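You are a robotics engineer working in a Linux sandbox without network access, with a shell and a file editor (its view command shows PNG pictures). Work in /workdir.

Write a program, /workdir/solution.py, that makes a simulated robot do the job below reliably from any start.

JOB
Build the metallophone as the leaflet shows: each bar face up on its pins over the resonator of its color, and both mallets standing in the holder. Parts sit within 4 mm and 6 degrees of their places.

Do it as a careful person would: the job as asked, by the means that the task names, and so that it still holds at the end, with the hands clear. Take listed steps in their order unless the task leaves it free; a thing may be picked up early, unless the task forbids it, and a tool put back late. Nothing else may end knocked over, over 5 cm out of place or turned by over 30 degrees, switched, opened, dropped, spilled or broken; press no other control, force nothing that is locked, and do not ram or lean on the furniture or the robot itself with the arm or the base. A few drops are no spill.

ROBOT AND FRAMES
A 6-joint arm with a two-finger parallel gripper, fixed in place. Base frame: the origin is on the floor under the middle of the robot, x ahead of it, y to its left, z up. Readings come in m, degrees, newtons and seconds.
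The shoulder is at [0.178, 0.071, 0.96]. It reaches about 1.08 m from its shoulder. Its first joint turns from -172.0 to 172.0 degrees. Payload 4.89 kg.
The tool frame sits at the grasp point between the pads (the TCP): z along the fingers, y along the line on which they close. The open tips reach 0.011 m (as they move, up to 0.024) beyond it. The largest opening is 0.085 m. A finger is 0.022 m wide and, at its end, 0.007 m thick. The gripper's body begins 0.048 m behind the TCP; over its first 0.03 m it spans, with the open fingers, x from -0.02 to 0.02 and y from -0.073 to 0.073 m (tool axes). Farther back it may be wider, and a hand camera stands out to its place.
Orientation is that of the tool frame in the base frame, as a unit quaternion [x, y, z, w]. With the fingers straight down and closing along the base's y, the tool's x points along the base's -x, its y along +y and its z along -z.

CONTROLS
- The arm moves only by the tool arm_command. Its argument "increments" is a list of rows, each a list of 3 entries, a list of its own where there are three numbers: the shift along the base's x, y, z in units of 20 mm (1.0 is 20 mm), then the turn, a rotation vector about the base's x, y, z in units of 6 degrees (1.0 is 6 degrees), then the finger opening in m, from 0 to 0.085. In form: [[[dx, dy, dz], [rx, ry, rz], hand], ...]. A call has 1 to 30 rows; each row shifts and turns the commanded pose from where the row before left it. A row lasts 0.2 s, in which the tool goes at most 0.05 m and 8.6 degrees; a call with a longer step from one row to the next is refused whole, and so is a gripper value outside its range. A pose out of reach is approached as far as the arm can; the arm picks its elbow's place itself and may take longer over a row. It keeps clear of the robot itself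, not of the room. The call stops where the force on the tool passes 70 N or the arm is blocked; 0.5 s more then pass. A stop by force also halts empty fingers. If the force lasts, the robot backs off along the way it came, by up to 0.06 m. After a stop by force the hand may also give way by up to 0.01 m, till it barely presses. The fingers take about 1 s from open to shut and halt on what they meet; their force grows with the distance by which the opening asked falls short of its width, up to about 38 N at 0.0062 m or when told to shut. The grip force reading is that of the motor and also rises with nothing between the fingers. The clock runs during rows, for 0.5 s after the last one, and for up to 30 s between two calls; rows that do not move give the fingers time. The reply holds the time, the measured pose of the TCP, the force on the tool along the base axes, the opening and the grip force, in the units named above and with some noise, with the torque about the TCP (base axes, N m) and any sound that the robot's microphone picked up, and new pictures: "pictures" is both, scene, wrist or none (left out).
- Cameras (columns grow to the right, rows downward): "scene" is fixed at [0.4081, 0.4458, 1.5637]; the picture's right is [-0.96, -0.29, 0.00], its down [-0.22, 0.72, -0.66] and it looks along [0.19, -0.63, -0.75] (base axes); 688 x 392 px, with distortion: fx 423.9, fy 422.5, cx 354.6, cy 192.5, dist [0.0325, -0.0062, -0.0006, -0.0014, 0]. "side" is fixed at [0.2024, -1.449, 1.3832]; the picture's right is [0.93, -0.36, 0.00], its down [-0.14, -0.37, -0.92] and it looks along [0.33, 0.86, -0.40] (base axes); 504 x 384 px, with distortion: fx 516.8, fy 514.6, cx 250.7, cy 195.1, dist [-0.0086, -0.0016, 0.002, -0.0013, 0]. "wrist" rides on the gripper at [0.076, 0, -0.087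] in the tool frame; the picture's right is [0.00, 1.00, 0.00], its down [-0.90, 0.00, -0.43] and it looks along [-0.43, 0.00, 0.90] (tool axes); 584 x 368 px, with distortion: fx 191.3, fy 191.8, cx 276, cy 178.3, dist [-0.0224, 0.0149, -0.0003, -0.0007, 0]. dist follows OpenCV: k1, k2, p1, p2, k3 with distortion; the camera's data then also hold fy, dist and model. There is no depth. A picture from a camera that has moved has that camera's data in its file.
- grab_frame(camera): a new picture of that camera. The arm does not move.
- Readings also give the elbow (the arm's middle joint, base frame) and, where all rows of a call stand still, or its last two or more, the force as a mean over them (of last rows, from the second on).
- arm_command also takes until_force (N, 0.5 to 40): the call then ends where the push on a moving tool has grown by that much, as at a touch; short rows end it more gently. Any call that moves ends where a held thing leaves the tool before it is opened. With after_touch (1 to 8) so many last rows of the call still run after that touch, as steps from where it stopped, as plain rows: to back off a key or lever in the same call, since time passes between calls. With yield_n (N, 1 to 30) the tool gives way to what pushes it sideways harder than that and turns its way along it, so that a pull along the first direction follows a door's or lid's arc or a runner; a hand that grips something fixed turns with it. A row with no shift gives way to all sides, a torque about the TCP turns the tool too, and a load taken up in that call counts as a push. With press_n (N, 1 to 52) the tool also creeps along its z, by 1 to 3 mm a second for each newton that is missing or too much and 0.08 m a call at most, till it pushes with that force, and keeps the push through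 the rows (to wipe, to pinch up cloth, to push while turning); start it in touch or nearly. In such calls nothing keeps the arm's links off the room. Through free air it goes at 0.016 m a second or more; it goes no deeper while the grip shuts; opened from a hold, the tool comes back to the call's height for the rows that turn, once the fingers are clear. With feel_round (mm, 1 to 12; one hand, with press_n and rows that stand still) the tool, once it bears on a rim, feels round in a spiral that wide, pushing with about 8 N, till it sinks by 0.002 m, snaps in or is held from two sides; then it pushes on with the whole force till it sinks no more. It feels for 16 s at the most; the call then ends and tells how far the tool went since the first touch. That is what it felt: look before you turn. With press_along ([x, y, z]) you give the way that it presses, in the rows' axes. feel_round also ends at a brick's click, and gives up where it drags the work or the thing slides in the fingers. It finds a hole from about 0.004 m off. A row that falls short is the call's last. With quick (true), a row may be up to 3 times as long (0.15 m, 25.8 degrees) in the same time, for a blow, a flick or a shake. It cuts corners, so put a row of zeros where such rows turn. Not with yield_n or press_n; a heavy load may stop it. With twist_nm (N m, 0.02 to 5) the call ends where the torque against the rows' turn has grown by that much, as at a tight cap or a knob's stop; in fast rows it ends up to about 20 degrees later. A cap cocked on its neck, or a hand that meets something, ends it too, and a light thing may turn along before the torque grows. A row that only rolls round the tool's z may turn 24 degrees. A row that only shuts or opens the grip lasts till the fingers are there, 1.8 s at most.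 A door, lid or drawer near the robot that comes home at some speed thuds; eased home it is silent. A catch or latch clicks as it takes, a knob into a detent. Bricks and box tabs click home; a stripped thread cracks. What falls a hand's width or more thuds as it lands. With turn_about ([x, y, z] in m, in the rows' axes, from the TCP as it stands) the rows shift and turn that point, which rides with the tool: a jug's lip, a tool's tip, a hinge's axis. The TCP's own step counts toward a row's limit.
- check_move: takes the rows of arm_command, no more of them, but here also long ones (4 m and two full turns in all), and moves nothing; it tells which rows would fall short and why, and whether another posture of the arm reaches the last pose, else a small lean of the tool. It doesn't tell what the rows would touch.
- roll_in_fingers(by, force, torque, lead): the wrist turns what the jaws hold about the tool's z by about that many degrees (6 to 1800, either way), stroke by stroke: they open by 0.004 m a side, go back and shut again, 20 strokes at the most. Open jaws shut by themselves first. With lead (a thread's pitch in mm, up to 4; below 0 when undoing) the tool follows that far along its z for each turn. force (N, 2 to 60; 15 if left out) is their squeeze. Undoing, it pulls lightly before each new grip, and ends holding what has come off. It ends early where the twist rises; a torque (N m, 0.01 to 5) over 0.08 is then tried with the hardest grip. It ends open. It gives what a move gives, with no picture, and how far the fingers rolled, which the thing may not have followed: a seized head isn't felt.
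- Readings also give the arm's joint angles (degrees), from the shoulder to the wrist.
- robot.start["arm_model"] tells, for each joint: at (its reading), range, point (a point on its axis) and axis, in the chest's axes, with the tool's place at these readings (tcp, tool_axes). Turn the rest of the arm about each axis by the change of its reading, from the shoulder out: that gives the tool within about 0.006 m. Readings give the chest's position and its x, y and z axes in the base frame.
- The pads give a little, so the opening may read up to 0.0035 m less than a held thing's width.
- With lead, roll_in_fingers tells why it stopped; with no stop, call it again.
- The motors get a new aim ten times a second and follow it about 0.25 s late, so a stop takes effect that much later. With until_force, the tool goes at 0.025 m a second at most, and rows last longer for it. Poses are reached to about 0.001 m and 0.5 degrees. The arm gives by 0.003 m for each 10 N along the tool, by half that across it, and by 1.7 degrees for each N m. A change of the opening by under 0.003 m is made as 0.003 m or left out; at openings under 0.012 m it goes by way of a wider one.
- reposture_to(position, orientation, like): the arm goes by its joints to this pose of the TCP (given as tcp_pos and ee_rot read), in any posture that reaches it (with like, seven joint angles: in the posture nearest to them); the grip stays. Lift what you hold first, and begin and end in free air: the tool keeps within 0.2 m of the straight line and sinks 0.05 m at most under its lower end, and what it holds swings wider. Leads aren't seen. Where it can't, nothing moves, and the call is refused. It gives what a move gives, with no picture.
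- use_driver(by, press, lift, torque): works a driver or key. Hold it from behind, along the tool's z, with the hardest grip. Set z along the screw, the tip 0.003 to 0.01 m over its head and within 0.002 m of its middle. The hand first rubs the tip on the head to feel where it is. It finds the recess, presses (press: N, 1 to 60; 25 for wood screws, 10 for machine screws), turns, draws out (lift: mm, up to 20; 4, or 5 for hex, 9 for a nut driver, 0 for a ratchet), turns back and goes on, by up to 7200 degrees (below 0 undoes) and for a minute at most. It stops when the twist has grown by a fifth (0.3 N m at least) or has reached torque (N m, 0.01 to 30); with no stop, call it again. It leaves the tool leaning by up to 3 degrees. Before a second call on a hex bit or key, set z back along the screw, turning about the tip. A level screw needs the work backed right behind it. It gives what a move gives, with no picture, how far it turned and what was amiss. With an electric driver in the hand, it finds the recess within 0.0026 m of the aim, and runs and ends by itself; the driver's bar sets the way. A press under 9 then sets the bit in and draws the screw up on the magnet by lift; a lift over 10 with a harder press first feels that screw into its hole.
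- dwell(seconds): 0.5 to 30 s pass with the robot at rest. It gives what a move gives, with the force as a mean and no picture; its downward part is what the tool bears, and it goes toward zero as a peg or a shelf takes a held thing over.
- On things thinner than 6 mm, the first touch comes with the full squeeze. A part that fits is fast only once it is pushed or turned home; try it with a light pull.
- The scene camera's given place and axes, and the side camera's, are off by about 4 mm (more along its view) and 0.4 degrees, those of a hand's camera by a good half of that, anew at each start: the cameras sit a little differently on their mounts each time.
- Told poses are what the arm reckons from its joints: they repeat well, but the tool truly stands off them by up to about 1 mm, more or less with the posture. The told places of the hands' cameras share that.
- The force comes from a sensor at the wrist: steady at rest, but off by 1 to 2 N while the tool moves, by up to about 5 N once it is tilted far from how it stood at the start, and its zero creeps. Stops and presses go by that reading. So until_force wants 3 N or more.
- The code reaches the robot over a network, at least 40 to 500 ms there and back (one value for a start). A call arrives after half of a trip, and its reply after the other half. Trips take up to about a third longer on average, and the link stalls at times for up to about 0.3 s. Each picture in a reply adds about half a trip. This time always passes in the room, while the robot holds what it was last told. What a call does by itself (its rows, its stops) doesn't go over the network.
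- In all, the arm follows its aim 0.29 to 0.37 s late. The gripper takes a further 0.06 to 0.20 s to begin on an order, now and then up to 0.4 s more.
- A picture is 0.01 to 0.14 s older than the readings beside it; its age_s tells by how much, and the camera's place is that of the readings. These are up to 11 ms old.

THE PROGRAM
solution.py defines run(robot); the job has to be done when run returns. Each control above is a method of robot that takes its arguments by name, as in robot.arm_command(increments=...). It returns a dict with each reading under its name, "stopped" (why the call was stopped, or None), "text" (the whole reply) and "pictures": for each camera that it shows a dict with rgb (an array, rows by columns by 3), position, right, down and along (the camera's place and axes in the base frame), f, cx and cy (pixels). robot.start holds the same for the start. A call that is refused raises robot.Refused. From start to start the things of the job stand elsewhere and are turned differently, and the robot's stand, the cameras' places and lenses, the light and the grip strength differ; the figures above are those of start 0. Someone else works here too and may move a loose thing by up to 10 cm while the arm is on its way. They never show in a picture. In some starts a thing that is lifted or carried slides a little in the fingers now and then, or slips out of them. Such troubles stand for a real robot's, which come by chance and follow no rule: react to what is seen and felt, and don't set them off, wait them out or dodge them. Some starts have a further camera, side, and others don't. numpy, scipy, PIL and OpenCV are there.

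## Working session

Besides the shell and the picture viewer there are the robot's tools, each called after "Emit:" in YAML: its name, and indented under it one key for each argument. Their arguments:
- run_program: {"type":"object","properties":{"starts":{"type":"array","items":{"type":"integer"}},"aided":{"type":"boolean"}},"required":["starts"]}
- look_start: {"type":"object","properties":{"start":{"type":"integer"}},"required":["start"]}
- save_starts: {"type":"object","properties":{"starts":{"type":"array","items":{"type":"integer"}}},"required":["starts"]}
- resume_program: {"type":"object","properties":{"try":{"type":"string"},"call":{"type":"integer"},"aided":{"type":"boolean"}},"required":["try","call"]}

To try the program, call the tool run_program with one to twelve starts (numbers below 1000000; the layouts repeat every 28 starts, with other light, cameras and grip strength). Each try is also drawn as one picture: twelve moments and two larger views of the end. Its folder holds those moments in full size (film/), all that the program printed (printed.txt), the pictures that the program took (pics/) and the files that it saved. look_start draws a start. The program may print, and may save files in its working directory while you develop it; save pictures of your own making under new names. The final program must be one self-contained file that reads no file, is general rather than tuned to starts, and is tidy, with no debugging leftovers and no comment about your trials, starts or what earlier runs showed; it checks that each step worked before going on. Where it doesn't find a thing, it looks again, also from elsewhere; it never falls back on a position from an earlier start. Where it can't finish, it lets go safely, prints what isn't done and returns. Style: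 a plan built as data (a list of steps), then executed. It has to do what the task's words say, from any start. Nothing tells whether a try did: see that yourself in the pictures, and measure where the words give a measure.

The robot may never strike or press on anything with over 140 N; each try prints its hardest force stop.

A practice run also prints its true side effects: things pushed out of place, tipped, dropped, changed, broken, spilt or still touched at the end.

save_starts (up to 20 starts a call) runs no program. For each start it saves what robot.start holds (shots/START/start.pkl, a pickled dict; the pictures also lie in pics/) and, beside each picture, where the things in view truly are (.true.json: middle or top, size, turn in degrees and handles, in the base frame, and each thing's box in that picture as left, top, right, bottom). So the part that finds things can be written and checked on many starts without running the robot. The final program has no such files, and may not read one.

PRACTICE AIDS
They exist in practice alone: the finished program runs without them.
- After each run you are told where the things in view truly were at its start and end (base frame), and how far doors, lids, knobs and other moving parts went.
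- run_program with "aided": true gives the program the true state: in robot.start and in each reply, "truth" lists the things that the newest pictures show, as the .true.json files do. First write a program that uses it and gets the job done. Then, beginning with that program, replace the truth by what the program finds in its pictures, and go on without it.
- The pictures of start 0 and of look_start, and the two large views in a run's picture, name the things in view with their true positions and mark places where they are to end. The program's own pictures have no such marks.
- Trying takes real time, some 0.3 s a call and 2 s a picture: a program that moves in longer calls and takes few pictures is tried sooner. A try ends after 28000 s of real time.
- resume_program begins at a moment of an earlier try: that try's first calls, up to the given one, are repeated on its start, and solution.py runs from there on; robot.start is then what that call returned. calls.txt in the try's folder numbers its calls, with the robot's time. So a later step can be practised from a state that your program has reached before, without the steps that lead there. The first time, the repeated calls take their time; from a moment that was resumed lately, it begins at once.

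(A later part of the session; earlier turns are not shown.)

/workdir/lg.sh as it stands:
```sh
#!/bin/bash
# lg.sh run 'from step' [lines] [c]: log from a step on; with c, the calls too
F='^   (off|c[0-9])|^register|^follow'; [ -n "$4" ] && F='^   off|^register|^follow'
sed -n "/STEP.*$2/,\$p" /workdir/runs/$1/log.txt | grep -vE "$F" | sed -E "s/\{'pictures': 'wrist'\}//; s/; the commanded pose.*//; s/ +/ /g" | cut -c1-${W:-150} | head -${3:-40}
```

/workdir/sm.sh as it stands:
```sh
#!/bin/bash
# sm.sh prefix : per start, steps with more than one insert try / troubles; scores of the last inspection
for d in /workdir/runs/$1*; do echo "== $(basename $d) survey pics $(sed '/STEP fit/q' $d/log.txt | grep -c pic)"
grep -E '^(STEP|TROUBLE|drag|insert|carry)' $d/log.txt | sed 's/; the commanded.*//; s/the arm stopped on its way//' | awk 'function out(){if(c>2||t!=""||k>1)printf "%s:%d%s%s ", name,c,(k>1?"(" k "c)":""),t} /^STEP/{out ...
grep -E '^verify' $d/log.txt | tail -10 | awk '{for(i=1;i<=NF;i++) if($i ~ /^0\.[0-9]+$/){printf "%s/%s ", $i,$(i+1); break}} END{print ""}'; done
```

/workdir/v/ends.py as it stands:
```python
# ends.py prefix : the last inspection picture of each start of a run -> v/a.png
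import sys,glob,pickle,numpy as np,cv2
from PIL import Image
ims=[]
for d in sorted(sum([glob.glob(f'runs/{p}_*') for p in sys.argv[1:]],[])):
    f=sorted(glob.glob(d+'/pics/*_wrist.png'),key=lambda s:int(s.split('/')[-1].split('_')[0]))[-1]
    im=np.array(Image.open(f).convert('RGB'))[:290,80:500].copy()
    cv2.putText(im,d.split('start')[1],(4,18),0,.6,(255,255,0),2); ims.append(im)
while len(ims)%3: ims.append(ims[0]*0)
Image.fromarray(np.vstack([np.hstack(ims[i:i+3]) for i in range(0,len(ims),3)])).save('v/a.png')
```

Emit:
run_program:
  starts: [129,137,128,130,135,136]

```text
start 129: the program ran to its end; ended at 940 s after 370 calls; force stops 0; side effects: none; picture: runs/031_start129/film.png
truly, at the start (base frame, m): pin rail middle [0.597, -0.155, 0.748], turned 89.0 degrees; pin rail middle [0.715, -0.17, 0.765], turned -90.0 degrees; low c tone bar middle [0.818, 0.16, 0.76], turned -90.0 degrees; red resonator middle [0.828, -0.466, 0.788], turned -90.0 degrees; d tone bar middle [0.65, 0.16, 0.76], turned -90.0 degrees; orange resonator middle [0.659, -0.375, 0.784], turned -86.0 degrees; e tone bar middle [0.93, 0.16, 0.76], turned -90.0 degrees; yellow resonator middle [0.828, -0.586, 0.78], turned -90.0 degrees; f tone bar middle [0.706, 0.16, 0.76], turned -90.0 degrees; green resonator middle [0.768, -0.406, 0.778], turned -90.0 degrees; g tone bar middle [0.65, -0.5, 0.76], turned -90.0 degrees; blue resonator middle [0.777, -0.49, 0.775], turned 30.0 degrees; a tone bar middle [0.874, 0.16, 0.76], turned -90.0 degrees; purple resonator middle [0.829, -0.41, 0.772], turned 82.0 degrees; b tone bar middle [0.762, 0.16, 0.76], turned -90.0 degrees; pink resonator middle [0.669, -0.269, 0.769], turned -20.0 degrees
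truly, at the end (base frame, m): pin rail middle [0.804, -0.152, 0.841], turned -87.0 degrees; pin rail middle [0.896, -0.151, 0.841], turned -94.0 degrees; low c tone bar middle [0.851, -0.012, 0.846], turned 0.0 degrees; red resonator middle [0.85, -0.012, 0.798], turned -60.0 degrees; d tone bar middle [0.85, -0.052, 0.846], turned 0.0 degrees; orange resonator middle [0.85, -0.052, 0.802], turned -76.0 degrees; e tone bar middle [0.85, -0.091, 0.846], turned 0.0 degrees; yellow resonator middle [0.85, -0.092, 0.806], turned -143.0 degrees; f tone bar middle [0.85, -0.132, 0.846], turned 0.0 degrees; green resonator middle [0.85, -0.132, 0.808], turned -80.0 degrees; g tone bar middle [0.85, -0.17, 0.846], turned 0.0 degrees; blue resonator middle [0.85, -0.172, 0.811], turned 49.0 degrees; a tone bar middle [0.849, -0.212, 0.846], turned 0.0 degrees; purple resonator middle [0.85, -0.211, 0.814], turned 93.0 degrees; b tone bar middle [0.85, -0.251, 0.846], turned 0.0 degrees; pink resonator middle [0.85, -0.252, 0.817], turned -17.0 degrees
The metallophone is built.

start 137: the program ran to its end; ended at 883 s after 322 calls; force stops 0; side effects: none; picture: runs/031_start137/film.png
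truly, at the start (base frame, m): pin rail middle [0.543, -0.182, 0.748], turned -90.0 degrees; pin rail middle [0.665, -0.22, 0.765], turned -90.0 degrees; low c tone bar middle [0.768, 0.11, 0.76], turned -90.0 degrees; red resonator middle [0.683, -0.448, 0.788], turned -88.0 degrees; d tone bar middle [0.6, 0.11, 0.76], turned -90.0 degrees; orange resonator middle [0.718, -0.576, 0.784], turned -90.0 degrees; e tone bar middle [0.88, 0.11, 0.76], turned -90.0 degrees; yellow resonator middle [0.94, -0.37, 0.769], turned 136.0 degrees; f tone bar middle [0.656, 0.11, 0.76], turned -90.0 degrees; green resonator middle [0.596, -0.432, 0.778], turned 114.0 degrees; g tone bar middle [0.6, -0.55, 0.76], turned -90.0 degrees; blue resonator middle [0.718, -0.636, 0.775], turned -90.0 degrees; a tone bar middle [0.824, 0.11, 0.76], turned -90.0 degrees; purple resonator middle [0.772, -0.544, 0.772], turned 78.0 degrees; b tone bar middle [0.712, 0.11, 0.76], turned -90.0 degrees; pink resonator middle [0.718, -0.499, 0.769], turned 176.0 degrees
truly, at the end (base frame, m): pin rail middle [0.753, -0.203, 0.841], turned 93.0 degrees; pin rail middle [0.846, -0.202, 0.841], turned -93.0 degrees; low c tone bar middle [0.8, -0.061, 0.846], turned 0.0 degrees; red resonator middle [0.801, -0.063, 0.798], turned -51.0 degrees; d tone bar middle [0.8, -0.103, 0.846], turned 0.0 degrees; orange resonator middle [0.801, -0.102, 0.802], turned -98.0 degrees; e tone bar middle [0.799, -0.142, 0.846], turned 0.0 degrees; yellow resonator middle [0.8, -0.142, 0.806], turned 56.0 degrees; f tone bar middle [0.799, -0.181, 0.846], turned 0.0 degrees; green resonator middle [0.8, -0.183, 0.808], turned 129.0 degrees; g tone bar middle [0.799, -0.221, 0.846], turned 0.0 degrees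; blue resonator middle [0.8, -0.222, 0.811], turned -134.0 degrees; a tone bar middle [0.8, -0.262, 0.846], turned 0.0 degrees; purple resonator middle [0.8, -0.262, 0.814], turned 79.0 degrees; b tone bar middle [0.799, -0.302, 0.846], turned 0.0 degrees; pink resonator middle [0.799, -0.302, 0.817], turned -171.0 degrees
The metallophone is built.

start 128: the program ran to its end; ended at 767 s after 308 calls; force stops 0; side effects: none; picture: runs/031_start128/film.png
truly, at the start (base frame, m): pin rail middle [0.66, -0.17, 0.765], turned -90.0 degrees; pin rail middle [0.715, -0.17, 0.765], turned -90.0 degrees; low c tone bar middle [0.818, 0.16, 0.76], turned -90.0 degrees; red resonator middle [0.711, -0.386, 0.788], turned -11.0 degrees; d tone bar middle [0.65, 0.16, 0.76], turned -90.0 degrees; orange resonator middle [0.768, -0.526, 0.784], turned -90.0 degrees; e tone bar middle [0.93, 0.16, 0.76], turned -90.0 degrees; yellow resonator middle [0.828, -0.586, 0.78], turned -90.0 degrees; f tone bar middle [0.706, 0.16, 0.76], turned -90.0 degrees; green resonator middle [0.768, -0.406, 0.778], turned -90.0 degrees; g tone bar middle [0.65, -0.5, 0.76], turned -90.0 degrees; blue resonator middle [0.768, -0.586, 0.775], turned -90.0 degrees; a tone bar middle [0.874, 0.16, 0.76], turned -90.0 degrees; purple resonator middle [0.828, -0.526, 0.772], turned -90.0 degrees; b tone bar middle [0.762, 0.16, 0.76], turned -90.0 degrees; pink resonator middle [0.768, -0.466, 0.769], turned -90.0 degrees
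truly, at the end (base frame, m): pin rail middle [0.804, -0.152, 0.841], turned -87.0 degrees; pin rail middle [0.896, -0.152, 0.841], turned -93.0 degrees; low c tone bar middle [0.85, -0.011, 0.846], turned 0.0 degrees; red resonator middle [0.85, -0.012, 0.798], turned 19.0 degrees; d tone bar middle [0.85, -0.053, 0.846], turned 0.0 degrees; orange resonator middle [0.851, -0.052, 0.802], turned -87.0 degrees; e tone bar middle [0.849, -0.092, 0.846], turned 0.0 degrees; yellow resonator middle [0.85, -0.092, 0.806], turned -145.0 degrees; f tone bar middle [0.85, -0.131, 0.846], turned 0.0 degrees; green resonator middle [0.85, -0.133, 0.808], turned -79.0 degrees; g tone bar middle [0.85, -0.172, 0.846], turned 0.0 degrees; blue resonator middle [0.85, -0.172, 0.811], turned -109.0 degrees; a tone bar middle [0.85, -0.212, 0.846], turned 0.0 degrees; purple resonator middle [0.85, -0.212, 0.814], turned -126.0 degrees; b tone bar middle [0.85, -0.251, 0.846], turned 0.0 degrees; pink resonator middle [0.85, -0.252, 0.817], turned -79.0 degrees
The metallophone is built.

start 130: the program ran to its end; ended at 823 s after 325 calls; force stops 0; side effects: none; picture: runs/031_start130/film.png
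truly, at the start (base frame, m): pin rail middle [0.61, -0.22, 0.765], turned -90.0 degrees; pin rail middle [0.665, -0.22, 0.765], turned -90.0 degrees; low c tone bar middle [0.768, 0.11, 0.76], turned -90.0 degrees; red resonator middle [0.606, -0.439, 0.788], turned 180.0 degrees; d tone bar middle [0.6, 0.11, 0.76], turned -90.0 degrees; orange resonator middle [0.718, -0.576, 0.784], turned -90.0 degrees; e tone bar middle [0.88, 0.11, 0.76], turned -90.0 degrees; yellow resonator middle [0.778, -0.636, 0.78], turned -90.0 degrees; f tone bar middle [0.656, 0.11, 0.76], turned -90.0 degrees; green resonator middle [0.718, -0.456, 0.778], turned -90.0 degrees; g tone bar middle [0.6, -0.55, 0.76], turned -90.0 degrees; blue resonator middle [0.71, -0.636, 0.775], turned -100.0 degrees; a tone bar middle [0.824, 0.11, 0.76], turned -90.0 degrees; purple resonator middle [0.77, -0.548, 0.772], turned 16.0 degrees; b tone bar middle [0.712, 0.11, 0.76], turned -90.0 degrees; pink resonator middle [0.718, -0.516, 0.769], turned -90.0 degrees
truly, at the end (base frame, m): pin rail middle [0.753, -0.202, 0.841], turned -87.0 degrees; pin rail middle [0.847, -0.202, 0.841], turned -93.0 degrees; low c tone bar middle [0.8, -0.061, 0.846], turned 0.0 degrees; red resonator middle [0.8, -0.063, 0.798], turned -139.0 degrees; d tone bar middle [0.8, -0.102, 0.846], turned 0.0 degrees; orange resonator middle [0.8, -0.102, 0.802], turned -85.0 degrees; e tone bar middle [0.8, -0.142, 0.846], turned 0.0 degrees; yellow resonator middle [0.8, -0.143, 0.806], turned -173.0 degrees; f tone bar middle [0.8, -0.181, 0.846], turned 0.0 degrees; green resonator middle [0.8, -0.182, 0.808], turned -66.0 degrees; g tone bar middle [0.8, -0.222, 0.846], turned 0.0 degrees; blue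 resonator middle [0.8, -0.222, 0.811], turned -113.0 degrees; a tone bar middle [0.8, -0.261, 0.846], turned 0.0 degrees; purple resonator middle [0.8, -0.262, 0.814], turned 5.0 degrees; b tone bar middle [0.8, -0.302, 0.846], turned 0.0 degrees; pink resonator middle [0.8, -0.302, 0.817], turned -83.0 degrees
The metallophone is built.

start 135: the program ran to its end; ended at 763 s after 293 calls; force stops 0; side effects: none; picture: runs/031_start135/film.png
truly, at the start (base frame, m): pin rail middle [0.56, -0.07, 0.765], turned -90.0 degrees; pin rail middle [0.615, -0.07, 0.765], turned -90.0 degrees; low c tone bar middle [0.718, 0.26, 0.76], turned -90.0 degrees; red resonator middle [0.738, -0.359, 0.788], turned 38.0 degrees; d tone bar middle [0.55, 0.26, 0.76], turned -90.0 degrees; orange resonator middle [0.668, -0.426, 0.784], turned -90.0 degrees; e tone bar middle [0.83, 0.26, 0.76], turned -90.0 degrees; yellow resonator middle [0.728, -0.486, 0.78], turned -90.0 degrees; f tone bar middle [0.606, 0.26, 0.76], turned -90.0 degrees; green resonator middle [0.671, -0.328, 0.778], turned 80.0 degrees; g tone bar middle [0.55, -0.4, 0.76], turned -90.0 degrees; blue resonator middle [0.668, -0.486, 0.775], turned -90.0 degrees; a tone bar middle [0.774, 0.26, 0.76], turned -90.0 degrees; purple resonator middle [0.728, -0.426, 0.772], turned -90.0 degrees; b tone bar middle [0.662, 0.26, 0.76], turned -90.0 degrees; pink resonator middle [0.681, -0.377, 0.769], turned -7.0 degrees
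truly, at the end (base frame, m): pin rail middle [0.796, -0.052, 0.841], turned -93.0 degrees; pin rail middle [0.704, -0.051, 0.841], turned -87.0 degrees; low c tone bar middle [0.75, 0.088, 0.846], turned 0.0 degrees; red resonator middle [0.75, 0.088, 0.798], turned 79.0 degrees; d tone bar middle [0.75, 0.049, 0.846], turned 0.0 degrees; orange resonator middle [0.75, 0.048, 0.802], turned -56.0 degrees; e tone bar middle [0.751, 0.008, 0.846], turned 0.0 degrees; yellow resonator middle [0.751, 0.008, 0.806], turned -46.0 degrees; f tone bar middle [0.75, -0.032, 0.846], turned 0.0 degrees; green resonator middle [0.751, -0.032, 0.808], turned 96.0 degrees; g tone bar middle [0.75, -0.071, 0.846], turned 0.0 degrees; blue resonator middle [0.75, -0.072, 0.811], turned -56.0 degrees; a tone bar middle [0.75, -0.112, 0.846], turned 0.0 degrees; purple resonator middle [0.751, -0.112, 0.814], turned -78.0 degrees; b tone bar middle [0.751, -0.151, 0.846], turned 0.0 degrees; pink resonator middle [0.75, -0.152, 0.817], turned 11.0 degrees
The metallophone is built.

start 136: the program ran to its end; ended at 863 s after 308 calls; force stops 0; side effects: none; picture: runs/031_start136/film.png
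truly, at the start (base frame, m): pin rail middle [0.56, -0.12, 0.765], turned -90.0 degrees; pin rail middle [0.6, -0.09, 0.765], turned -88.0 degrees; low c tone bar middle [0.718, 0.21, 0.76], turned -90.0 degrees; red resonator middle [0.728, -0.416, 0.788], turned -90.0 degrees; d tone bar middle [0.55, 0.21, 0.76], turned -90.0 degrees; orange resonator middle [0.668, -0.476, 0.784], turned -90.0 degrees; e tone bar middle [0.83, 0.21, 0.76], turned -90.0 degrees; yellow resonator middle [0.728, -0.536, 0.78], turned -90.0 degrees; f tone bar middle [0.606, 0.21, 0.76], turned -90.0 degrees; green resonator middle [0.666, -0.424, 0.778], turned 152.0 degrees; g tone bar middle [0.55, -0.45, 0.76], turned -90.0 degrees; blue resonator middle [0.668, -0.536, 0.775], turned -90.0 degrees; a tone bar middle [0.774, 0.21, 0.76], turned -90.0 degrees; purple resonator middle [0.728, -0.476, 0.772], turned -90.0 degrees; b tone bar middle [0.662, 0.21, 0.76], turned -90.0 degrees; pink resonator middle [0.889, -0.202, 0.762], turned 94.0 degrees
truly, at the end (base frame, m): pin rail middle [0.704, -0.102, 0.841], turned -87.0 degrees; pin rail middle [0.797, -0.103, 0.841], turned -93.0 degrees; low c tone bar middle [0.75, 0.037, 0.846], turned 0.0 degrees; red resonator middle [0.751, 0.038, 0.798], turned -60.0 degrees; d tone bar middle [0.75, -0.002, 0.846], turned 0.0 degrees; orange resonator middle [0.75, -0.002, 0.802], turned -73.0 degrees; e tone bar middle [0.75, -0.041, 0.846], turned 0.0 degrees; yellow resonator middle [0.75, -0.042, 0.806], turned -55.0 degrees; f tone bar middle [0.75, -0.082, 0.846], turned 0.0 degrees; green resonator middle [0.75, -0.082, 0.808], turned 179.0 degrees; g tone bar middle [0.75, -0.122, 0.846], turned 0.0 degrees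; blue resonator middle [0.75, -0.122, 0.811], turned -61.0 degrees; a tone bar middle [0.75, -0.162, 0.846], turned 0.0 degrees; purple resonator middle [0.75, -0.162, 0.814], turned -83.0 degrees; b tone bar middle [0.75, -0.202, 0.846], turned 0.0 degrees; pink resonator middle [0.751, -0.202, 0.817], turned 176.0 degrees
The metallophone is built.
```

```bash
cd /workdir && ./sm.sh 031; OMP_NUM_THREADS=1 python3 v/ends.py 031
```

```text
== 031_start128 survey pics 13
greenresonator:4 Abar:1(2c)[(stopped in row 5: the held thing left the tool] farmallet:4(2c) 
0.8/1.4 0.85/0.7 0.84/0.5 0.73/1.5 0.76/0.4 0.83/0.7 0.84/0.8 0.73/0.6 0.83/0.7 0.79/0.6 
== 031_start129 survey pics 13
whiteresonator:8(3c) nearpin:1(2c) Dbar:1(2c)[(stopped in row 5: the held thing left the tool] Ebar:1(2c)[(stopped in row 7: the held thing left the tool] highC:1(2c) farmallet:1(4c)[the fingers did not get hold of it] nearmallet:1(2c) 
0.71/0.7 0.81/1.0 0.78/0.9 0.66/0.9 0.72/1.4 0.79/1.2 0.78/0.9 0.72/1.2 0.79/1.3 0.76/1.1 
== 031_start130 survey pics 14
yellowresonator:1(3c)[it is not where it was] whiteresonator:1(2c) Bbar:1(2c) farmallet:1(2c) nearmallet:4(2c) 
0.85/1.7 0.87/0.8 0.86/0.7 0.81/1.2 0.81/0.6 0.85/1.0 0.87/0.7 0.76/0.7 0.83/0.5 0.77/0.9 
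== 031_start135 survey pics 14
whiteresonator:6(3c) 
0.69/0.6 0.81/1.8 0.79/0.7 0.7/0.7 0.72/1.5 0.81/0.5 0.8/0.4 0.68/0.7 0.84/0.6 0.77/0.4 
== 031_start136 survey pics 15
redresonator:4 purpleresonator:1(2c)[it is not where it was] pinkresonator:10 
0.72/1.0 0.81/1.1 0.8/1.0 0.67/0.5 0.73/0.5 0.8/0.5 0.8/0.7 0.68/0.6 0.79/1.2 0.73/0.8 
== 031_start137 survey pics 14
yellowresonator:1(2c) purpleresonator:3 nearpin:1(2c) highC:1(3c)[(stopped in row 16: the held thing left the tool] farmallet:1(2c) 
0.74/0.9 0.82/1.2 0.79/1.5 0.71/1.0 0.73/0.7 0.8/0.5 0.8/0.6 0.71/0.3 0.83/0.9 0.79/1.3 
```

View /workdir/v/a.png

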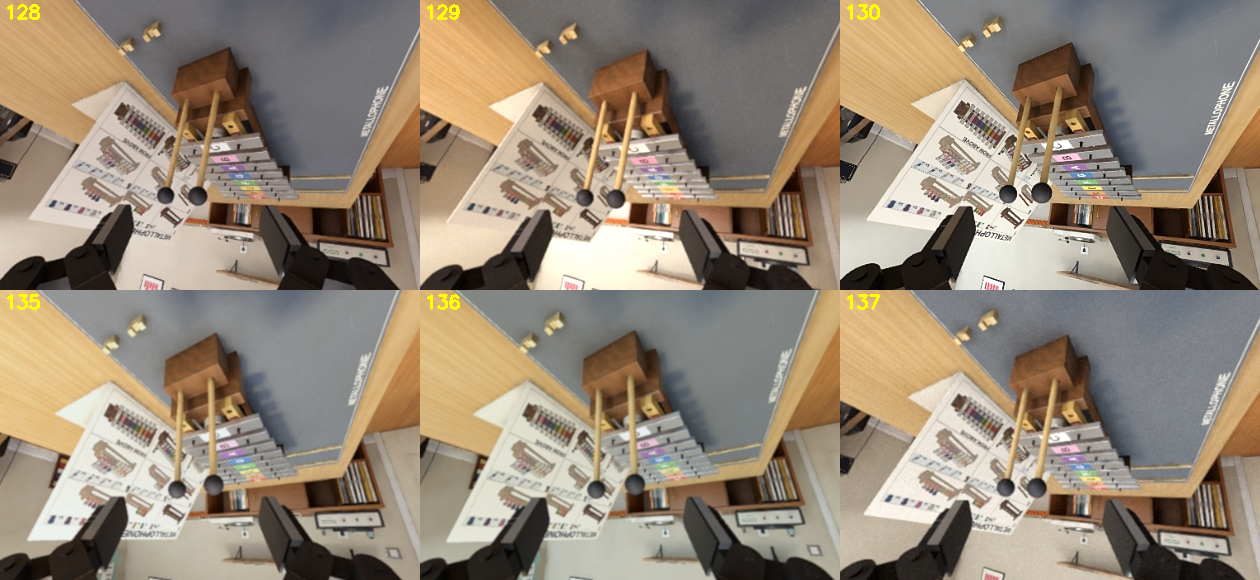

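```bash
cd /workdir && W=140 ./lg.sh 031_start129 'far mallet' 60 | head -50; W=140 ./lg.sh 031_start136 'pink' 40 | head -40;  W=140 ./lg.sh 031_start129 'white res' 40 | head -40
```

```text
STEP fit the far mallet
carry far mallet 7.49 4 0 True 0.005 [-18.46 0. 90. 0. 90. 0. ]
measure far mallet [0.75 0.91] [ 0.4 -0.85 -0.55 -0.13 -0.07 0. ]
carry far mallet 3.59 0 1 False 0.0015 [-19.81 0. 106.62 0. 130. 0. ]
measure far mallet [0.84 0.84] [-0.72 -0.13 0.18 0.23 -8.85 -0.02]
carry far mallet 1.86 0 2 False 0.0015 [-16.81 0. 104.1 0. 130. 0. ]
measure far mallet [0.81 0.75] [-0.1 0.13 0.39 0.06 -2.01 -0. ]
TROUBLE the fingers did not get hold of it 
verify far mallet 0.38 0.2 [-0.19 -0.14 0. 0.01 -0.3 0. ] False
find far mallet 0.95 [-186.3 -159.8 8.5] 87.9 0
carry far mallet 3.54 3 22 False 0.0015 [-19.81 0. 126.62 0. 130. 0. ]
measure far mallet [0.79 0.94] [-0.04 -0.05 0.69 -0.09 -0.08 0. ]
watch [0.8] [ 0.12 0.3 0.1 -0.05 0.01 0.01] keys [[-1.0, 1.2, 71.6]]
watch [0.82] [-0.02 0.07 -0.01 -0.02 -0. 0.01] keys [[-0.8, -0.0, 51.5]]
insert -43.4 aim [0. 0.] at [-0.3 0.2] sight [ 0.6 -0.4 -0.7] 2.6 1.5
verify far mallet 0.8 0.4 [-0.16 -0.4 -0. -0.08 0.24 -0. ] True
STEP fit the near mallet
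carry near mallet 6.76 3 0 True 0.005 [-18.46 0. 90. 0. 90. 0. ]
measure near mallet [0.77 0.92] [ 0.47 -1.04 -0.26 -0.23 -0.11 0. ]
carry near mallet 3.6 0 2 False 0.0015 [-19.81 0. 106.62 0. 130. 0. ]
measure near mallet [0.85 0.9 ] [-0.57 0.95 0.75 0.08 0.15 0. ]
watch [0.5] [ 0.16 -0.11 0.12 0.04 0.01 -0.02] keys [[0.4, 0.6, 70.9]]
watch [0.52] [ 0.21 -0.06 0.16 0.03 0.02 -0.03] keys [[0.1, 0.1, 51.2]]
insert -44.3 aim [0. 0.] at [-0.1 0.4] sight [ 0.7 0.4 -0.6] 1.7 1.5
verify near mallet 0.59 1.0 [ 0.28 -0.95 0.03 0.46 -1.05 -0. ] True
STEP inspect the instrument
verify low C bar 0.71 0.7 [-0.44 -0.1 0.51 1.53 -0.05 -0.12] True
verify D bar 0.81 1.0 [-0.54 -0.58 0.61 1.27 0.04 -0.29] True
verify E bar 0.78 0.9 [-0.07 0.69 0.35 0.06 0.18 0.02] True
verify F bar 0.66 0.9 [-0.1 -0.58 0.39 -0.69 -0.01 -0.2 ] True
verify G bar 0.72 1.4 [-0.4 1.36 0.52 -0.94 0.16 0.07] True
verify A bar 0.79 1.2 [-0.86 -0.51 0.29 -1.49 0.06 0.05] True
verify B bar 0.78 0.9 [ 0.04 0.8 0.09 -1.05 0.04 -0.29] True
verify high C bar 0.72 1.2 [-0.53 -0.77 0.04 -0.91 -0.1 -0.22] True
verify far mallet 0.79 1.3 [ 0.79 -0.62 -0.85 -0.02 -0.02 -0. ] True
verify near mallet 0.76 1.1 [-0.09 -0.42 -0.97 0.01 0.11 0. ] True
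STEP fit the pink resonator
carry pink resonator 2.97 3 4 False 0.0085 [-12.25 0. 6.25 0. 135. 0. ]
measure pink resonator [0.6] [-0.87 -0.6 0.22 -0.99 2.15 -0.02]
watch [0.66 0.59 0.6 0.6 0.58 0.58] [ 0.23 0.08 -0.61 -0.05 0.74 -0.03] keys [[-0.1, -0.4, 53.4]]
watch [0.65 0.58 0.57 0.59 0.51 0.58] [ 0.21 0.11 -0.47 -0.07 0.24 0. ] keys [[-0.5, -0.4, 34.0]]
insert -1.3 aim [0. 0.] at [ 0.5 -0.3] sight [ 0.5 0.8 -0.4] 27.1 8.5
insert -1.8 aim [-0.7 -1.1] at [-0.8 -1.7] sight [ 0.5 0.8 -0.4] 26.6 8.5
insert -1.7 aim [-0.4 -0.5] at [-0.3 -1.5] sight [ 0.5 0.8 -0.4] 26.7 8.5
insert -0.6 aim [1.6 3. ] at [2. 3.7] sight [ 0.5 0.8 -0.4] 27.8 8.5
insert -1.3 aim [0.3 0.6] at [0.6 0.9] sight [ 0.5 0.8 -0.4] 27.1 8.5
insert -1.3 aim [0.5 0.7] at [0.9 1. ] sight [ 0.5 0.8 -0.4] 27.1 8.5
insert -0.4 aim [ 4.3 -2.5] at [ 5.2 -2.6] sight [ 0.5 0.8 -0.4] 28.0 8.5
insert -0.6 aim [-2.1 5.2] at [-1.5 5.4] sight [ 0.5 0.8 -0.4] 27.8 8.5
watch [0.59 0.53 0.64 0.58 0.64 0.6 ] [ 3.23 -0.09 -1.89 -0.92 -8.82 0.07] keys [[1.0, 4.3, 36.4]]
watch [0.73 0.65 0.53 0.52 0.37 0.54] [ 0.09 -0.04 -0.33 0.03 0.36 -0.02] keys [[-0.3, -1.2, 53.5]]
watch [0.72 0.65 0.45 0.47 0.32 0.46] [ 0.08 -0.01 -0.17 0.01 0.17 -0.01] keys [[-0.2, 0.0, 34.2]]
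insert 1.0 aim [0. 0.] at [-0. -0.1] sight [ 0.2 0.8 -0.5] 29.4 8.5
insert -20.1 aim [-0.9 -2.7] at [-0.4 -3.5] sight [ 0.2 0.8 -0.5] 8.2 8.5
verify pink resonator 0.72 0.7 [ 0.42 0.27 0.23 0.08 -0.16 -0. ] True
STEP fit the white resonator
carry white resonator 0.32 18 18 False 0.005 [ 0. 0. 13.57 0. 180. 0. ]
measure white resonator [0.74 0.84] [ 0.39 -0.34 0.08 0. -0. -0. ]
watch [0.68 0.68 0.68 0.68 0.67 0.69] [ 0.48 0.31 -1.56 0.32 1.65 -0.09] keys [[-0.0, 1.8, 51.9]]
watch [0.79 0.7 0.7 0.69 0.65 0.69] [-0.22 0.06 0.04 0.02 0.37 0. ] keys [[-1.1, -0.4, 32.5]]
insert -20.1 aim [0. 0.] at [-0.4 0.4] sight [ 0. -0.5 -0.9] 5.8 5.0
verify white resonator 0.76 0.5 [-0.32 -0.31 -0.03 -0.06 0.04 0. ] True
STEP fit the far pin rail
carry far pin rail 0.94 1 1 False 0.0015 [ 0. 0. 27.45 0. 180. 0. ]
measure far pin rail [0.9 1.07] [ 0.51 -0.27 0.33 -0. 0.02 -0.05]
watch [0.87 0.81 0.8 0.75 0.56 0.79] [-0.13 0.16 -0.01 -0. 0.01 -0.08] keys [[0.1, 0.3, 35.8], [0.4, 0.3, 36.9]]
watch [0.87 0.81 0.55 0.79 0.78 0.57] [-0.14 0.03 -0.01 -0. 0.01 -0.02] keys [[-0.8, -0.6, 17.5], [-0.4, -0.6, 18.6]]
insert -10.0 aim [0. 0.] at [0.5 0.5] sight [-0. -0.6 -0.8] 2.0 1.5
verify far pin rail 0.85 2.2 [-0.03 -0.31 0.91 0.22 -0.41 -0.04] True
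STEP fit the near pin rail
carry near pin rail 0.84 1 1 False 0.0015 [ 0. 0. 27.45 0. 180. 0. ]
measure near pin rail [0.9 1.06] [-0.35 -0.37 0.37 -0. 0.02 -0.02]
watch [0.86 0.8 0.79 0.72 0.74 0.8 ] [-0.13 0.26 -0.01 -0.01 0.01 -0.01] keys [[-0.4, 0.0, 36.9], [0.2, 0.1, 38.8]]
watch [0.87 0.8 0.79 0.77 0.79 0.59] [-0.12 0.02 -0.01 0.01 0. -0.02] keys [[-0.2, 0.0, 17.8], [0.0, 0.0, 19.5]]
insert -11.1 aim [0. 0.] at [ 0.1 -0.1] sight [ 0. -0.6 -0.8] 0.9 1.5
verify near pin rail 0.83 2.2 [ 0.02 0.22 0.9 0. -0.43 -0.05] True
STEP fit the white resonator
carry white resonator 7.34 5 12 True 0.0015 [ 19.57 0. -6. -0. -90. -0. ]
measure white resonator [0.61] [ 0.16 0.97 -0.86 3.67 -2.63 -0.08]
carry white resonator 7.21 5 12 True 0.0015 [ 19.57 0. -6. -0. -90. -0. ]
measure white resonator [0.62 0.33] [ 0.18 0.1 0.04 0.12 -0.05 -0. ]
carry white resonator 2.7 0 18 False 0.0085 [-10.22 0. 8.6 0. 145. 0. ]
measure white resonator [0.68 0.72] [ 0.53 -1.55 3.51 -0.04 0.04 -0. ]
watch [0.58 0.54 0.53 0.5 0.53 0.45] [-0.01 0.11 -0.01 -0.01 0. -0. ] keys [[-0.4, -0.0, 50.4]]
watch [0.61 0.6 0.54 0.61 0.59 0.63] [-3.69 0.03 5. -0.34 0.17 0.37] keys [[-0.1, -5.6, 29.7]]
watch [0.61 0.55 0.56 0.46 0.55 0.53] [ 0.12 0.04 -0.11 0.01 -0.23 -0.02] keys [[-0.2, 0.1, 50.6]]
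watch [0.7 0.62 0.45 0.56 0.6 0.5 ] [-0.06 0.01 -0.08 0.02 0.42 -0.01] keys [[0.2, 1.1, 31.7]]
insert -1.3 aim [0. 0.] at [ 0.3 -0.4] sight [-0. -0.9 -0.5] 24.7 8.5
insert -1.1 aim [0. 1.3] at [0.3 1.2] sight [-0. -0.9 -0.5] 24.8 8.5
insert -1.1 aim [-0.2 1.5] at [0.4 1.4] sight [-0. -0.9 -0.5] 24.8 8.5
insert -5.7 aim [ 0.1 -3.1] at [-0. -3.6] sight [-0. -0.9 -0.5] 20.3 8.5
insert -5.8 aim [-0.1 -3.2] at [ 0.1 -3.7] sight [-0. -0.9 -0.5] 20.1 8.5
insert -5.8 aim [ 0.2 -3. ] at [-0. -3.6] sight [-0. -0.9 -0.5] 20.2 8.5
insert -6.3 aim [ 0. -4.2] at [ 0.4 -4.1] sight [-0. -0.9 -0.5] 19.7 8.5
insert -17.8 aim [ 0.1 -4.2] at [-0. -4.3] sight [-0. -0.9 -0.5] 8.1 8.5
verify white resonator 0.68 0.5 [ 0.3 -0.17 -0.02 -0.34 -0.04 -0. ] True
STEP fit the far pin rail
carry far pin rail 0.79 0 1 False 0.0015 [ 0. 0. 27.45 0. 180. 0. ]
measure far pin rail [0.89 1.06] [ 1.11 0.37 0.36 -0. 0. -0.05]
watch [0.85 0.77 0.72 0.7 0.7 0.66] [ 0. 0.24 -0.01 -0.01 0.01 -0.01] keys [[0.3, 0.4, 36.9], [1.4, 0.4, 37.7]]
watch [0.87 0.78 0.74 0.74 0.7 0.75] [-0. 0.02 -0.01 0.01 0.01 -0.01] keys [[-1.3, 0.1, 18.0], [0.1, 0.1, 18.9]]
insert -10.3 aim [0. 0.] at [ 0. -0.5] sight [-0. -0.5 -0.8] 1.7 1.5
verify far pin rail 0.82 1.6 [-0.09 -0.12 0.93 -0.12 -0.14 -0.23] True
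STEP fit the near pin rail
carry near pin rail 7.61 0 0 True 0.0015 [ -20.03 18.24 38.74 100.84 -100.84 41.77]
measure near pin rail [0.75 0.87] [-0.55 -0.3 -0.11 0.01 0.02 -0.01]
carry near pin rail 0.73 1 1 False 0.0015 [ 0. 0. 27.45 0. 180. 0. ]
measure near pin rail [0.89 1.05] [-1.3 -0.75 0.32 -0.05 0.02 0.41]
watch [0.89 0.8 0.79 0.52 0.6 0.71] [-0.02 0.16 -0.01 -0.01 0.01 -0.06] keys [[-0.8, 0.1, 37.6], [1.1, 0.2, 37.0]]
watch [0.88 0.79 0.78 0.77 0.77 0.76] [-0.03 0.04 -0.01 -0.01 0.01 -0.03] keys [[-1.0, -0.7, 18.4], [0.9, -0.5, 17.8]]
insert -10.2 aim [0. 0.] at [-0.2 -0.5] sight [ 0. -0.6 -0.8] 1.8 1.5
verify near pin rail 0.86 1.5 [-0.05 0.18 1.08 -0.02 0.08 -0.18] True
STEP fit the low C bar
carry low C bar 0.64 0 0 False 0.0015 [ 0. 0. 16.03 0. 180. 0. ]
measure low C bar [0.85 1.01] [ 0.37 0.57 0.39 -0. 0.01 0.05]
watch [0.87 0.77 0.77 0.78 0.77 0.77] [-0.03 0.15 -0.01 -0.01 0.01 -0.04] keys [[0.3, -0.2, 40.0], [0.3, -0.7, 39.9]]
```

```bash
cd /workdir && cat src/d_vision.py
```

```text
# ---------------------------------------------------------------- pictures and edge fitting

# name: (hue, its tolerance, range of saturation, range of value)
COLOURS = {'red': (5, 9, (0.42, 2), (0.12, 2)), 'orange': (23, 9, (0.52, 2), (0.2, 2)),
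           'yellow': (53, 17, (0.4, 2), (0.2, 2)), 'green': (109, 25, (0.22, 2), (0.06, 2)),
           'blue': (217, 20, (0.25, 2), (0.08, 2)), 'purple': (288, 28, (0.18, 2), (0.06, 2)),
           'pink': (338, 18, (0.14, 0.58), (0.2, 2)), 'white': (0, 999, (-1, 0.2), (0.5, 2)),
           'maple': (38, 22, (0.15, 0.7), (0.25, 2)), 'walnut': (24, 11, (0.2, 0.75), (0.1, 0.85)),
           'black': (0, 999, (-1, 2), (-1, 0.33)), 'grey': (0, 999, (-1, 0.3), (0.15, 0.75)),
           'metal': (0, 999, (-1, 0.22), (0.25, 2))}


def blot(mask, pixels):
    hull = cv2.convexHull(np.round(pixels).astype(np.int32))
    cv2.fillConvexPoly(mask, hull, 0)
    cv2.polylines(mask, [hull], True, 0, 4)


class View:
    """A picture with its camera. For the hand's camera, mount is how far it sits off its told place."""

    def __init__(self, picture, mount=None, opening=None):
        self.rgb = np.asarray(picture['rgb'], np.float32)
        axes = np.array([picture['right'], picture['down'], picture['along']], float).T
        self.told = pose(picture['position'], Rotation.from_matrix(axes).as_matrix())
        self.focal = np.array([picture['f'], picture.get('fy', picture['f'])])
        self.centre = np.array([picture['cx'], picture['cy']])
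        self.dist = np.array(picture.get('dist', np.zeros(5)), float)
        self.mount, self.slack = mount, np.eye(4)
        self.clear = np.zeros(self.rgb.shape[:2], np.uint8)
        self.clear[3:-3, 3:-3] = 1
        for corners in [] if opening is None else hand_blocks(opening):
            local = apply(inverse(HAND_CAMERA @ self.mount), corners)
            blot(self.clear, local[:, :2] / np.maximum(local[:, 2:], 5 * MM) * self.focal + self.centre)
        self.free = self.clear

    def leave_out(self, bodies):
        """From now on, ignore what these bodies cover as well as what the hand covers."""
        self.free = self.clear.copy()
        for body in bodies:
            pixels = self.project(apply(body.pose, body.shape.skin))
            if self.shows(pixels).any():
                blot(self.free, pixels[np.abs(pixels - self.centre).max(1) < 450])

    @property
    def pose(self):
        return self.told @ self.slack if self.mount is None else self.told @ self.slack @ self.mount

    def project(self, points):
        """Pixels of these points; far outside the picture for those that the lens cannot see."""
        T = self.pose
        local = (points - T[:3, 3]) @ T[:3, :3]
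        depth = np.maximum(local[..., 2], 1e-4)
        x, y = np.clip(local[..., 0] / depth, -9, 9), np.clip(local[..., 1] / depth, -9, 9)
        k1, k2, p1, p2, k3 = self.dist
        square = x * x + y * y
        bounded = np.minimum(square, 4)
        gain = 1 + bounded * (k1 + bounded * (k2 + bounded * k3))
        u = x * gain + 2 * p1 * x * y + p2 * (square + 2 * x * x)
        v = y * gain + 2 * p2 * x * y + p1 * (square + 2 * y * y)
        return np.where(local[..., 2:] > 1e-3, np.stack([u, v], -1) * self.focal + self.centre, -999.0)

    def cells(self, pixels):
        height, width = self.free.shape
        return np.clip(pixels[..., 1] + 0.5, 0, height - 1).astype(int), np.clip(pixels[..., 0] + 0.5, 0, width - 1).astype(int)

    def shows(self, pixels):
        return self.free[self.cells(pixels)] > 0

    @cached_property
    def likeness(self):
        """For each named colour, how well each pixel matches it, with the picture's greys made neutral."""
        pixels = self.rgb[self.clear > 0] + 1
        top = pixels.max(1)
        greys = np.r_[pixels[(pixels.min(1) > 0.7 * top) & (top > 50) & (top < 235)], np.ones((99, 3))]
        cast = np.median(greys / greys.mean(1, keepdims=True), 0)
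        hue, saturation, value = cv2.split(cv2.cvtColor((self.rgb / cast / 255).astype(np.float32), cv2.COLOR_RGB2HSV))

        def within(amount, low, high):
            return np.clip(np.minimum(amount - low, high - amount) / 0.12 + 0.5, 0, 1)

        glare = 0.3 * (self.rgb.max(2) > 250)
        return {name: np.maximum(np.exp(-(((hue - middle + 180) % 360 - 180) / width) ** 4)
                                 * within(saturation, *saturations) * within(value, *values), glare).astype(np.float16)
                for name, (middle, width, saturations, values) in COLOURS.items()}

    @cached_property
    def edge_gaps(self):
        """For eight directions, how many pixels it is to the nearest edge that runs that way."""
        smooth = cv2.GaussianBlur(self.rgb, (0, 0), 0.7)
        du, dv = cv2.Sobel(smooth, cv2.CV_32F, 1, 0), cv2.Sobel(smooth, cv2.CV_32F, 0, 1)
        edges = cv2.Canny(du.astype(np.int16), dv.astype(np.int16), 25, 50, L2gradient=True) * self.clear > 0
        doubled = np.arctan2(-2 * np.sum(du * dv, 2), np.sum(dv * dv - du * du, 2))
        return np.array([cv2.distanceTransform(np.uint8(~edges | (np.cos(doubled - k * np.pi / 4) < 0.75)), cv2.DIST_L2, 3)
                         for k in range(8)])

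    def gaps(self, pixels, along):
        """How far it is from these pixels to the nearest edge that runs along these directions."""
        ways = np.round(np.arctan2(along[..., 1], along[..., 0]) * 8 / np.pi).astype(int) % 8
        return self.edge_gaps[(ways, *self.cells(pixels))]

    @cached_property
    def segments(self):
        """The straight edges in the picture, each as the rays to its two ends in the camera's axes."""
        channels = np.clip(self.rgb[..., ::2], 0, 255).astype(np.uint8)
        found = [cv2.createLineSegmentDetector().detect(channel)[0] for channel in cv2.split(channels)]
        ends = np.concatenate([lines for lines in found if lines is not None] + [np.zeros((1, 1, 4))]).reshape(-1, 2, 2)
        lens = np.array([[self.focal[0], 0, self.centre[0]], [0, self.focal[1], self.centre[1]], [0, 0, 1]])
        flat = cv2.undistortPoints(ends.reshape(-1, 1, 2), lens, self.dist).reshape(-1, 2, 2)
        return np.dstack([flat, np.ones((len(flat), 2))])[np.linalg.norm(ends[:, 0] - ends[:, 1], axis=1) > 18]


def sample(image, pixels):
    """The image's values at these pixels, interpolated."""
    flat = pixels.reshape(-1, 2).astype(np.float32)
    padded = np.pad(flat, ((0, -len(flat) % 256 + 256), (0, 0))).reshape(-1, 256, 2)
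    values = cv2.remap(image, padded, None, cv2.INTER_LINEAR, borderMode=cv2.BORDER_REPLICATE)
    return values.reshape(-1, *image.shape[2:])[:len(flat)].reshape(pixels.shape[:-1] + image.shape[2:])


def in_sight(view, body, points, others):
    """Which of these points of the body the view shows, with none of the others in front of them."""
    seen = view.shows(view.project(points))
    for other in others:
        if seen.any() and other is not body and other.pose is not None:
            seen[seen] = ~other.hides(view.pose[:3, 3], points[seen], 0.3 * MM)
    return seen


def visible_edges(view, body, others):
    """The body's edge points that this view shows, in the body's own frame."""
    eye = apply(inverse(body.pose), [view.pose[:3, 3]])[0]
    edges = body.shape.outline(eye)
    seen = (edges.weights > 0) & in_sight(view, body, apply(body.pose, edges.places), others)
    seen[seen] = ~body.shape.hides(eye, edges.places[seen], 0.15 * MM)
    return Outline(*(column[seen] for column in edges))


Match = namedtuple('Match', 'points normals targets weights found')


def match_edges(view, body, others, reach):
    """For each visible edge point, the picture's edge that lies across it within about reach pixels."""
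    edges = visible_edges(view, body, others)
    points = apply(body.pose, edges.places)
    pixels = view.project(points)
    along = view.project(points + 1e-4 * edges.tangents @ body.pose[:3, :3].T) - pixels
    outward = view.project(points + 1e-4 * edges.outs @ body.pose[:3, :3].T) - pixels
    spread = np.linalg.norm(along, axis=1) * 1e4 * np.linalg.norm(points - view.pose[:3, 3], axis=1) / view.focal[0]
    along = unit(along)
    normals = along[:, ::-1] * [1, -1]
    normals *= np.where(np.sum(normals * outward, 1) < 0, -1, 1)[:, None]

    steps = np.arange(-np.ceil(2 * reach) - 3, np.ceil(2 * reach) + 4) / 2
    line = pixels[:, None] + steps[:, None] * normals[:, None]
    profile = sum(sample(view.rgb, line + side * along[:, None]) for side in (-0.8, 0, 0.8)) / 3
    change = profile[:, 3:] + profile[:, 2:-1] - profile[:, 1:-2] - profile[:, :-3]
    steps, light = (steps[1:-2] + steps[2:-1]) / 2, change.mean(2)
    strength = np.sqrt(light ** 2 + 2 * np.sum((change - light[..., None]) ** 2, 2)) / 2
    strength *= np.where(light * edges.tones[:, None] > 0, 0.15, 1)

    before, here, after = strength[:, :-2], strength[:, 1:-1], strength[:, 2:]
    merit = np.sqrt(here) * np.exp(-(steps[1:-1] / reach) ** 2) * ((here >= before) & (here > after))
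    pick = (np.arange(len(points)), merit.argmax(1))
    before, here, after = before[pick], here[pick], after[pick]
    offset = steps[1:-1][pick[1]] + 0.25 * np.clip((after - before) / np.maximum(2 * here - before - after, 1e-6), -1, 1)
    found = np.clip((here - 2.5) / 7, 0, 1) * (merit[pick] > 0)
    return Match(edges.places, normals, pixels + offset[:, None] * normals, edges.weights * np.minimum(spread, 1), found)


def misfit(view, body, match):
    """How many pixels the matched points lie off their edges."""
    return np.sum((view.project(apply(body.pose, match.points)) - match.targets) * match.normals, 1)


def agreement(body, views, others):
    """The share of the body's visible outline that the pictures confirm, and how many points that is of."""
    good = total = 0.0
    for view in views:
        match = match_edges(view, body, others, 2.0)
        ranges = np.linalg.norm(apply(body.pose, match.points) - view.pose[:3, 3], axis=1)
        weights = match.weights * np.minimum(view.focal[0] * 1.3 * MM / ranges, 1) ** 2
        good += np.sum(weights * match.found * np.exp(-(misfit(view, body, match) / 1.1) ** 2))
        total += weights.sum()
    return good / max(total, 1e-6), total


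def spreads(shift, degrees):
    return np.r_[np.broadcast_to(shift, 3) * MM, np.radians(np.broadcast_to(degrees, 3))]


def fit(bodies, views, others, reaches, slack=None, mount=None, pivots=None):
    """Move bodies until their edges lie on those of the pictures.

    bodies maps each body to how far it may be off, along and about its own axes or those of its pivot.
    With slack, each camera may be off by that much, too; with mount, so may the hand camera's seat,
    in all views alike.
    """
    movers = [(body, 'pose', (pivots or {}).get(body, np.eye(4))) for body in bodies]
    movers += [(view, 'slack', np.eye(4)) for view in views if slack is not None]
    starts = [getattr(thing, name) @ pivot for thing, name, pivot in movers]
    priors = list(bodies.values()) + [slack] * (len(movers) - len(bodies)) + ([] if mount is None else [mount])
    stiffness = 1 / np.concatenate(priors) ** 2
    for reach in reaches:
        matches = [(i, body, j, view, match_edges(view, body, others, reach))
                   for (i, body), (j, view) in product(enumerate(bodies), enumerate(views))]
        for width in (1.0 * reach, 0.6 * reach, 0.4 * reach):
            moved = [step_of(inverse(start) @ getattr(thing, name) @ pivot)
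                     for (thing, name, pivot), start in zip(movers, starts)]
            moved += [] if mount is None else [step_of(views[0].mount)]
            hessian, pull = np.diag(stiffness), -stiffness * np.concatenate(moved)
            for i, body, j, view, match in matches:
                if not len(match.points):
                    continue
                points = apply(body.pose, match.points)
                pixels = view.project(points + 1e-5 * np.r_[np.zeros((1, 3)), np.eye(3)][:, None])
                error = np.sum((pixels[0] - match.targets) * match.normals, 1)
                slope = np.sum((pixels[1:] - pixels[0]) * match.normals, 2).T * 1e5
                frames = [(i, body.pose @ movers[i][2], 1)]
                frames += [] if slack is None else [(len(bodies) + j, view.told @ view.slack, -1)]
                frames += [] if mount is None else [(len(movers), view.pose, -1)]
                rows = np.hstack([sign * np.c_[slope @ T[:3, :3], np.cross(points - T[:3, 3], slope) @ T[:3, :3]]
                                  for _, T, sign in frames])
                index = np.concatenate([6 * k + np.arange(6) for k, _, _ in frames])
                weight = match.weights * match.found / (1 + (error / width) ** 2) ** 2
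                hessian[np.ix_(index, index)] += rows.T @ (rows * weight[:, None])
                pull[index] -= rows.T @ (weight * error)
            steps = np.linalg.solve(hessian, pull).reshape(-1, 6)
            for (thing, name, pivot), step in zip(movers, steps):
                setattr(thing, name, getattr(thing, name) @ pivot @ nudge(step) @ inverse(pivot))
            if mount is not None:
                views[0].mount[:] = views[0].mount @ nudge(steps[-1])
```

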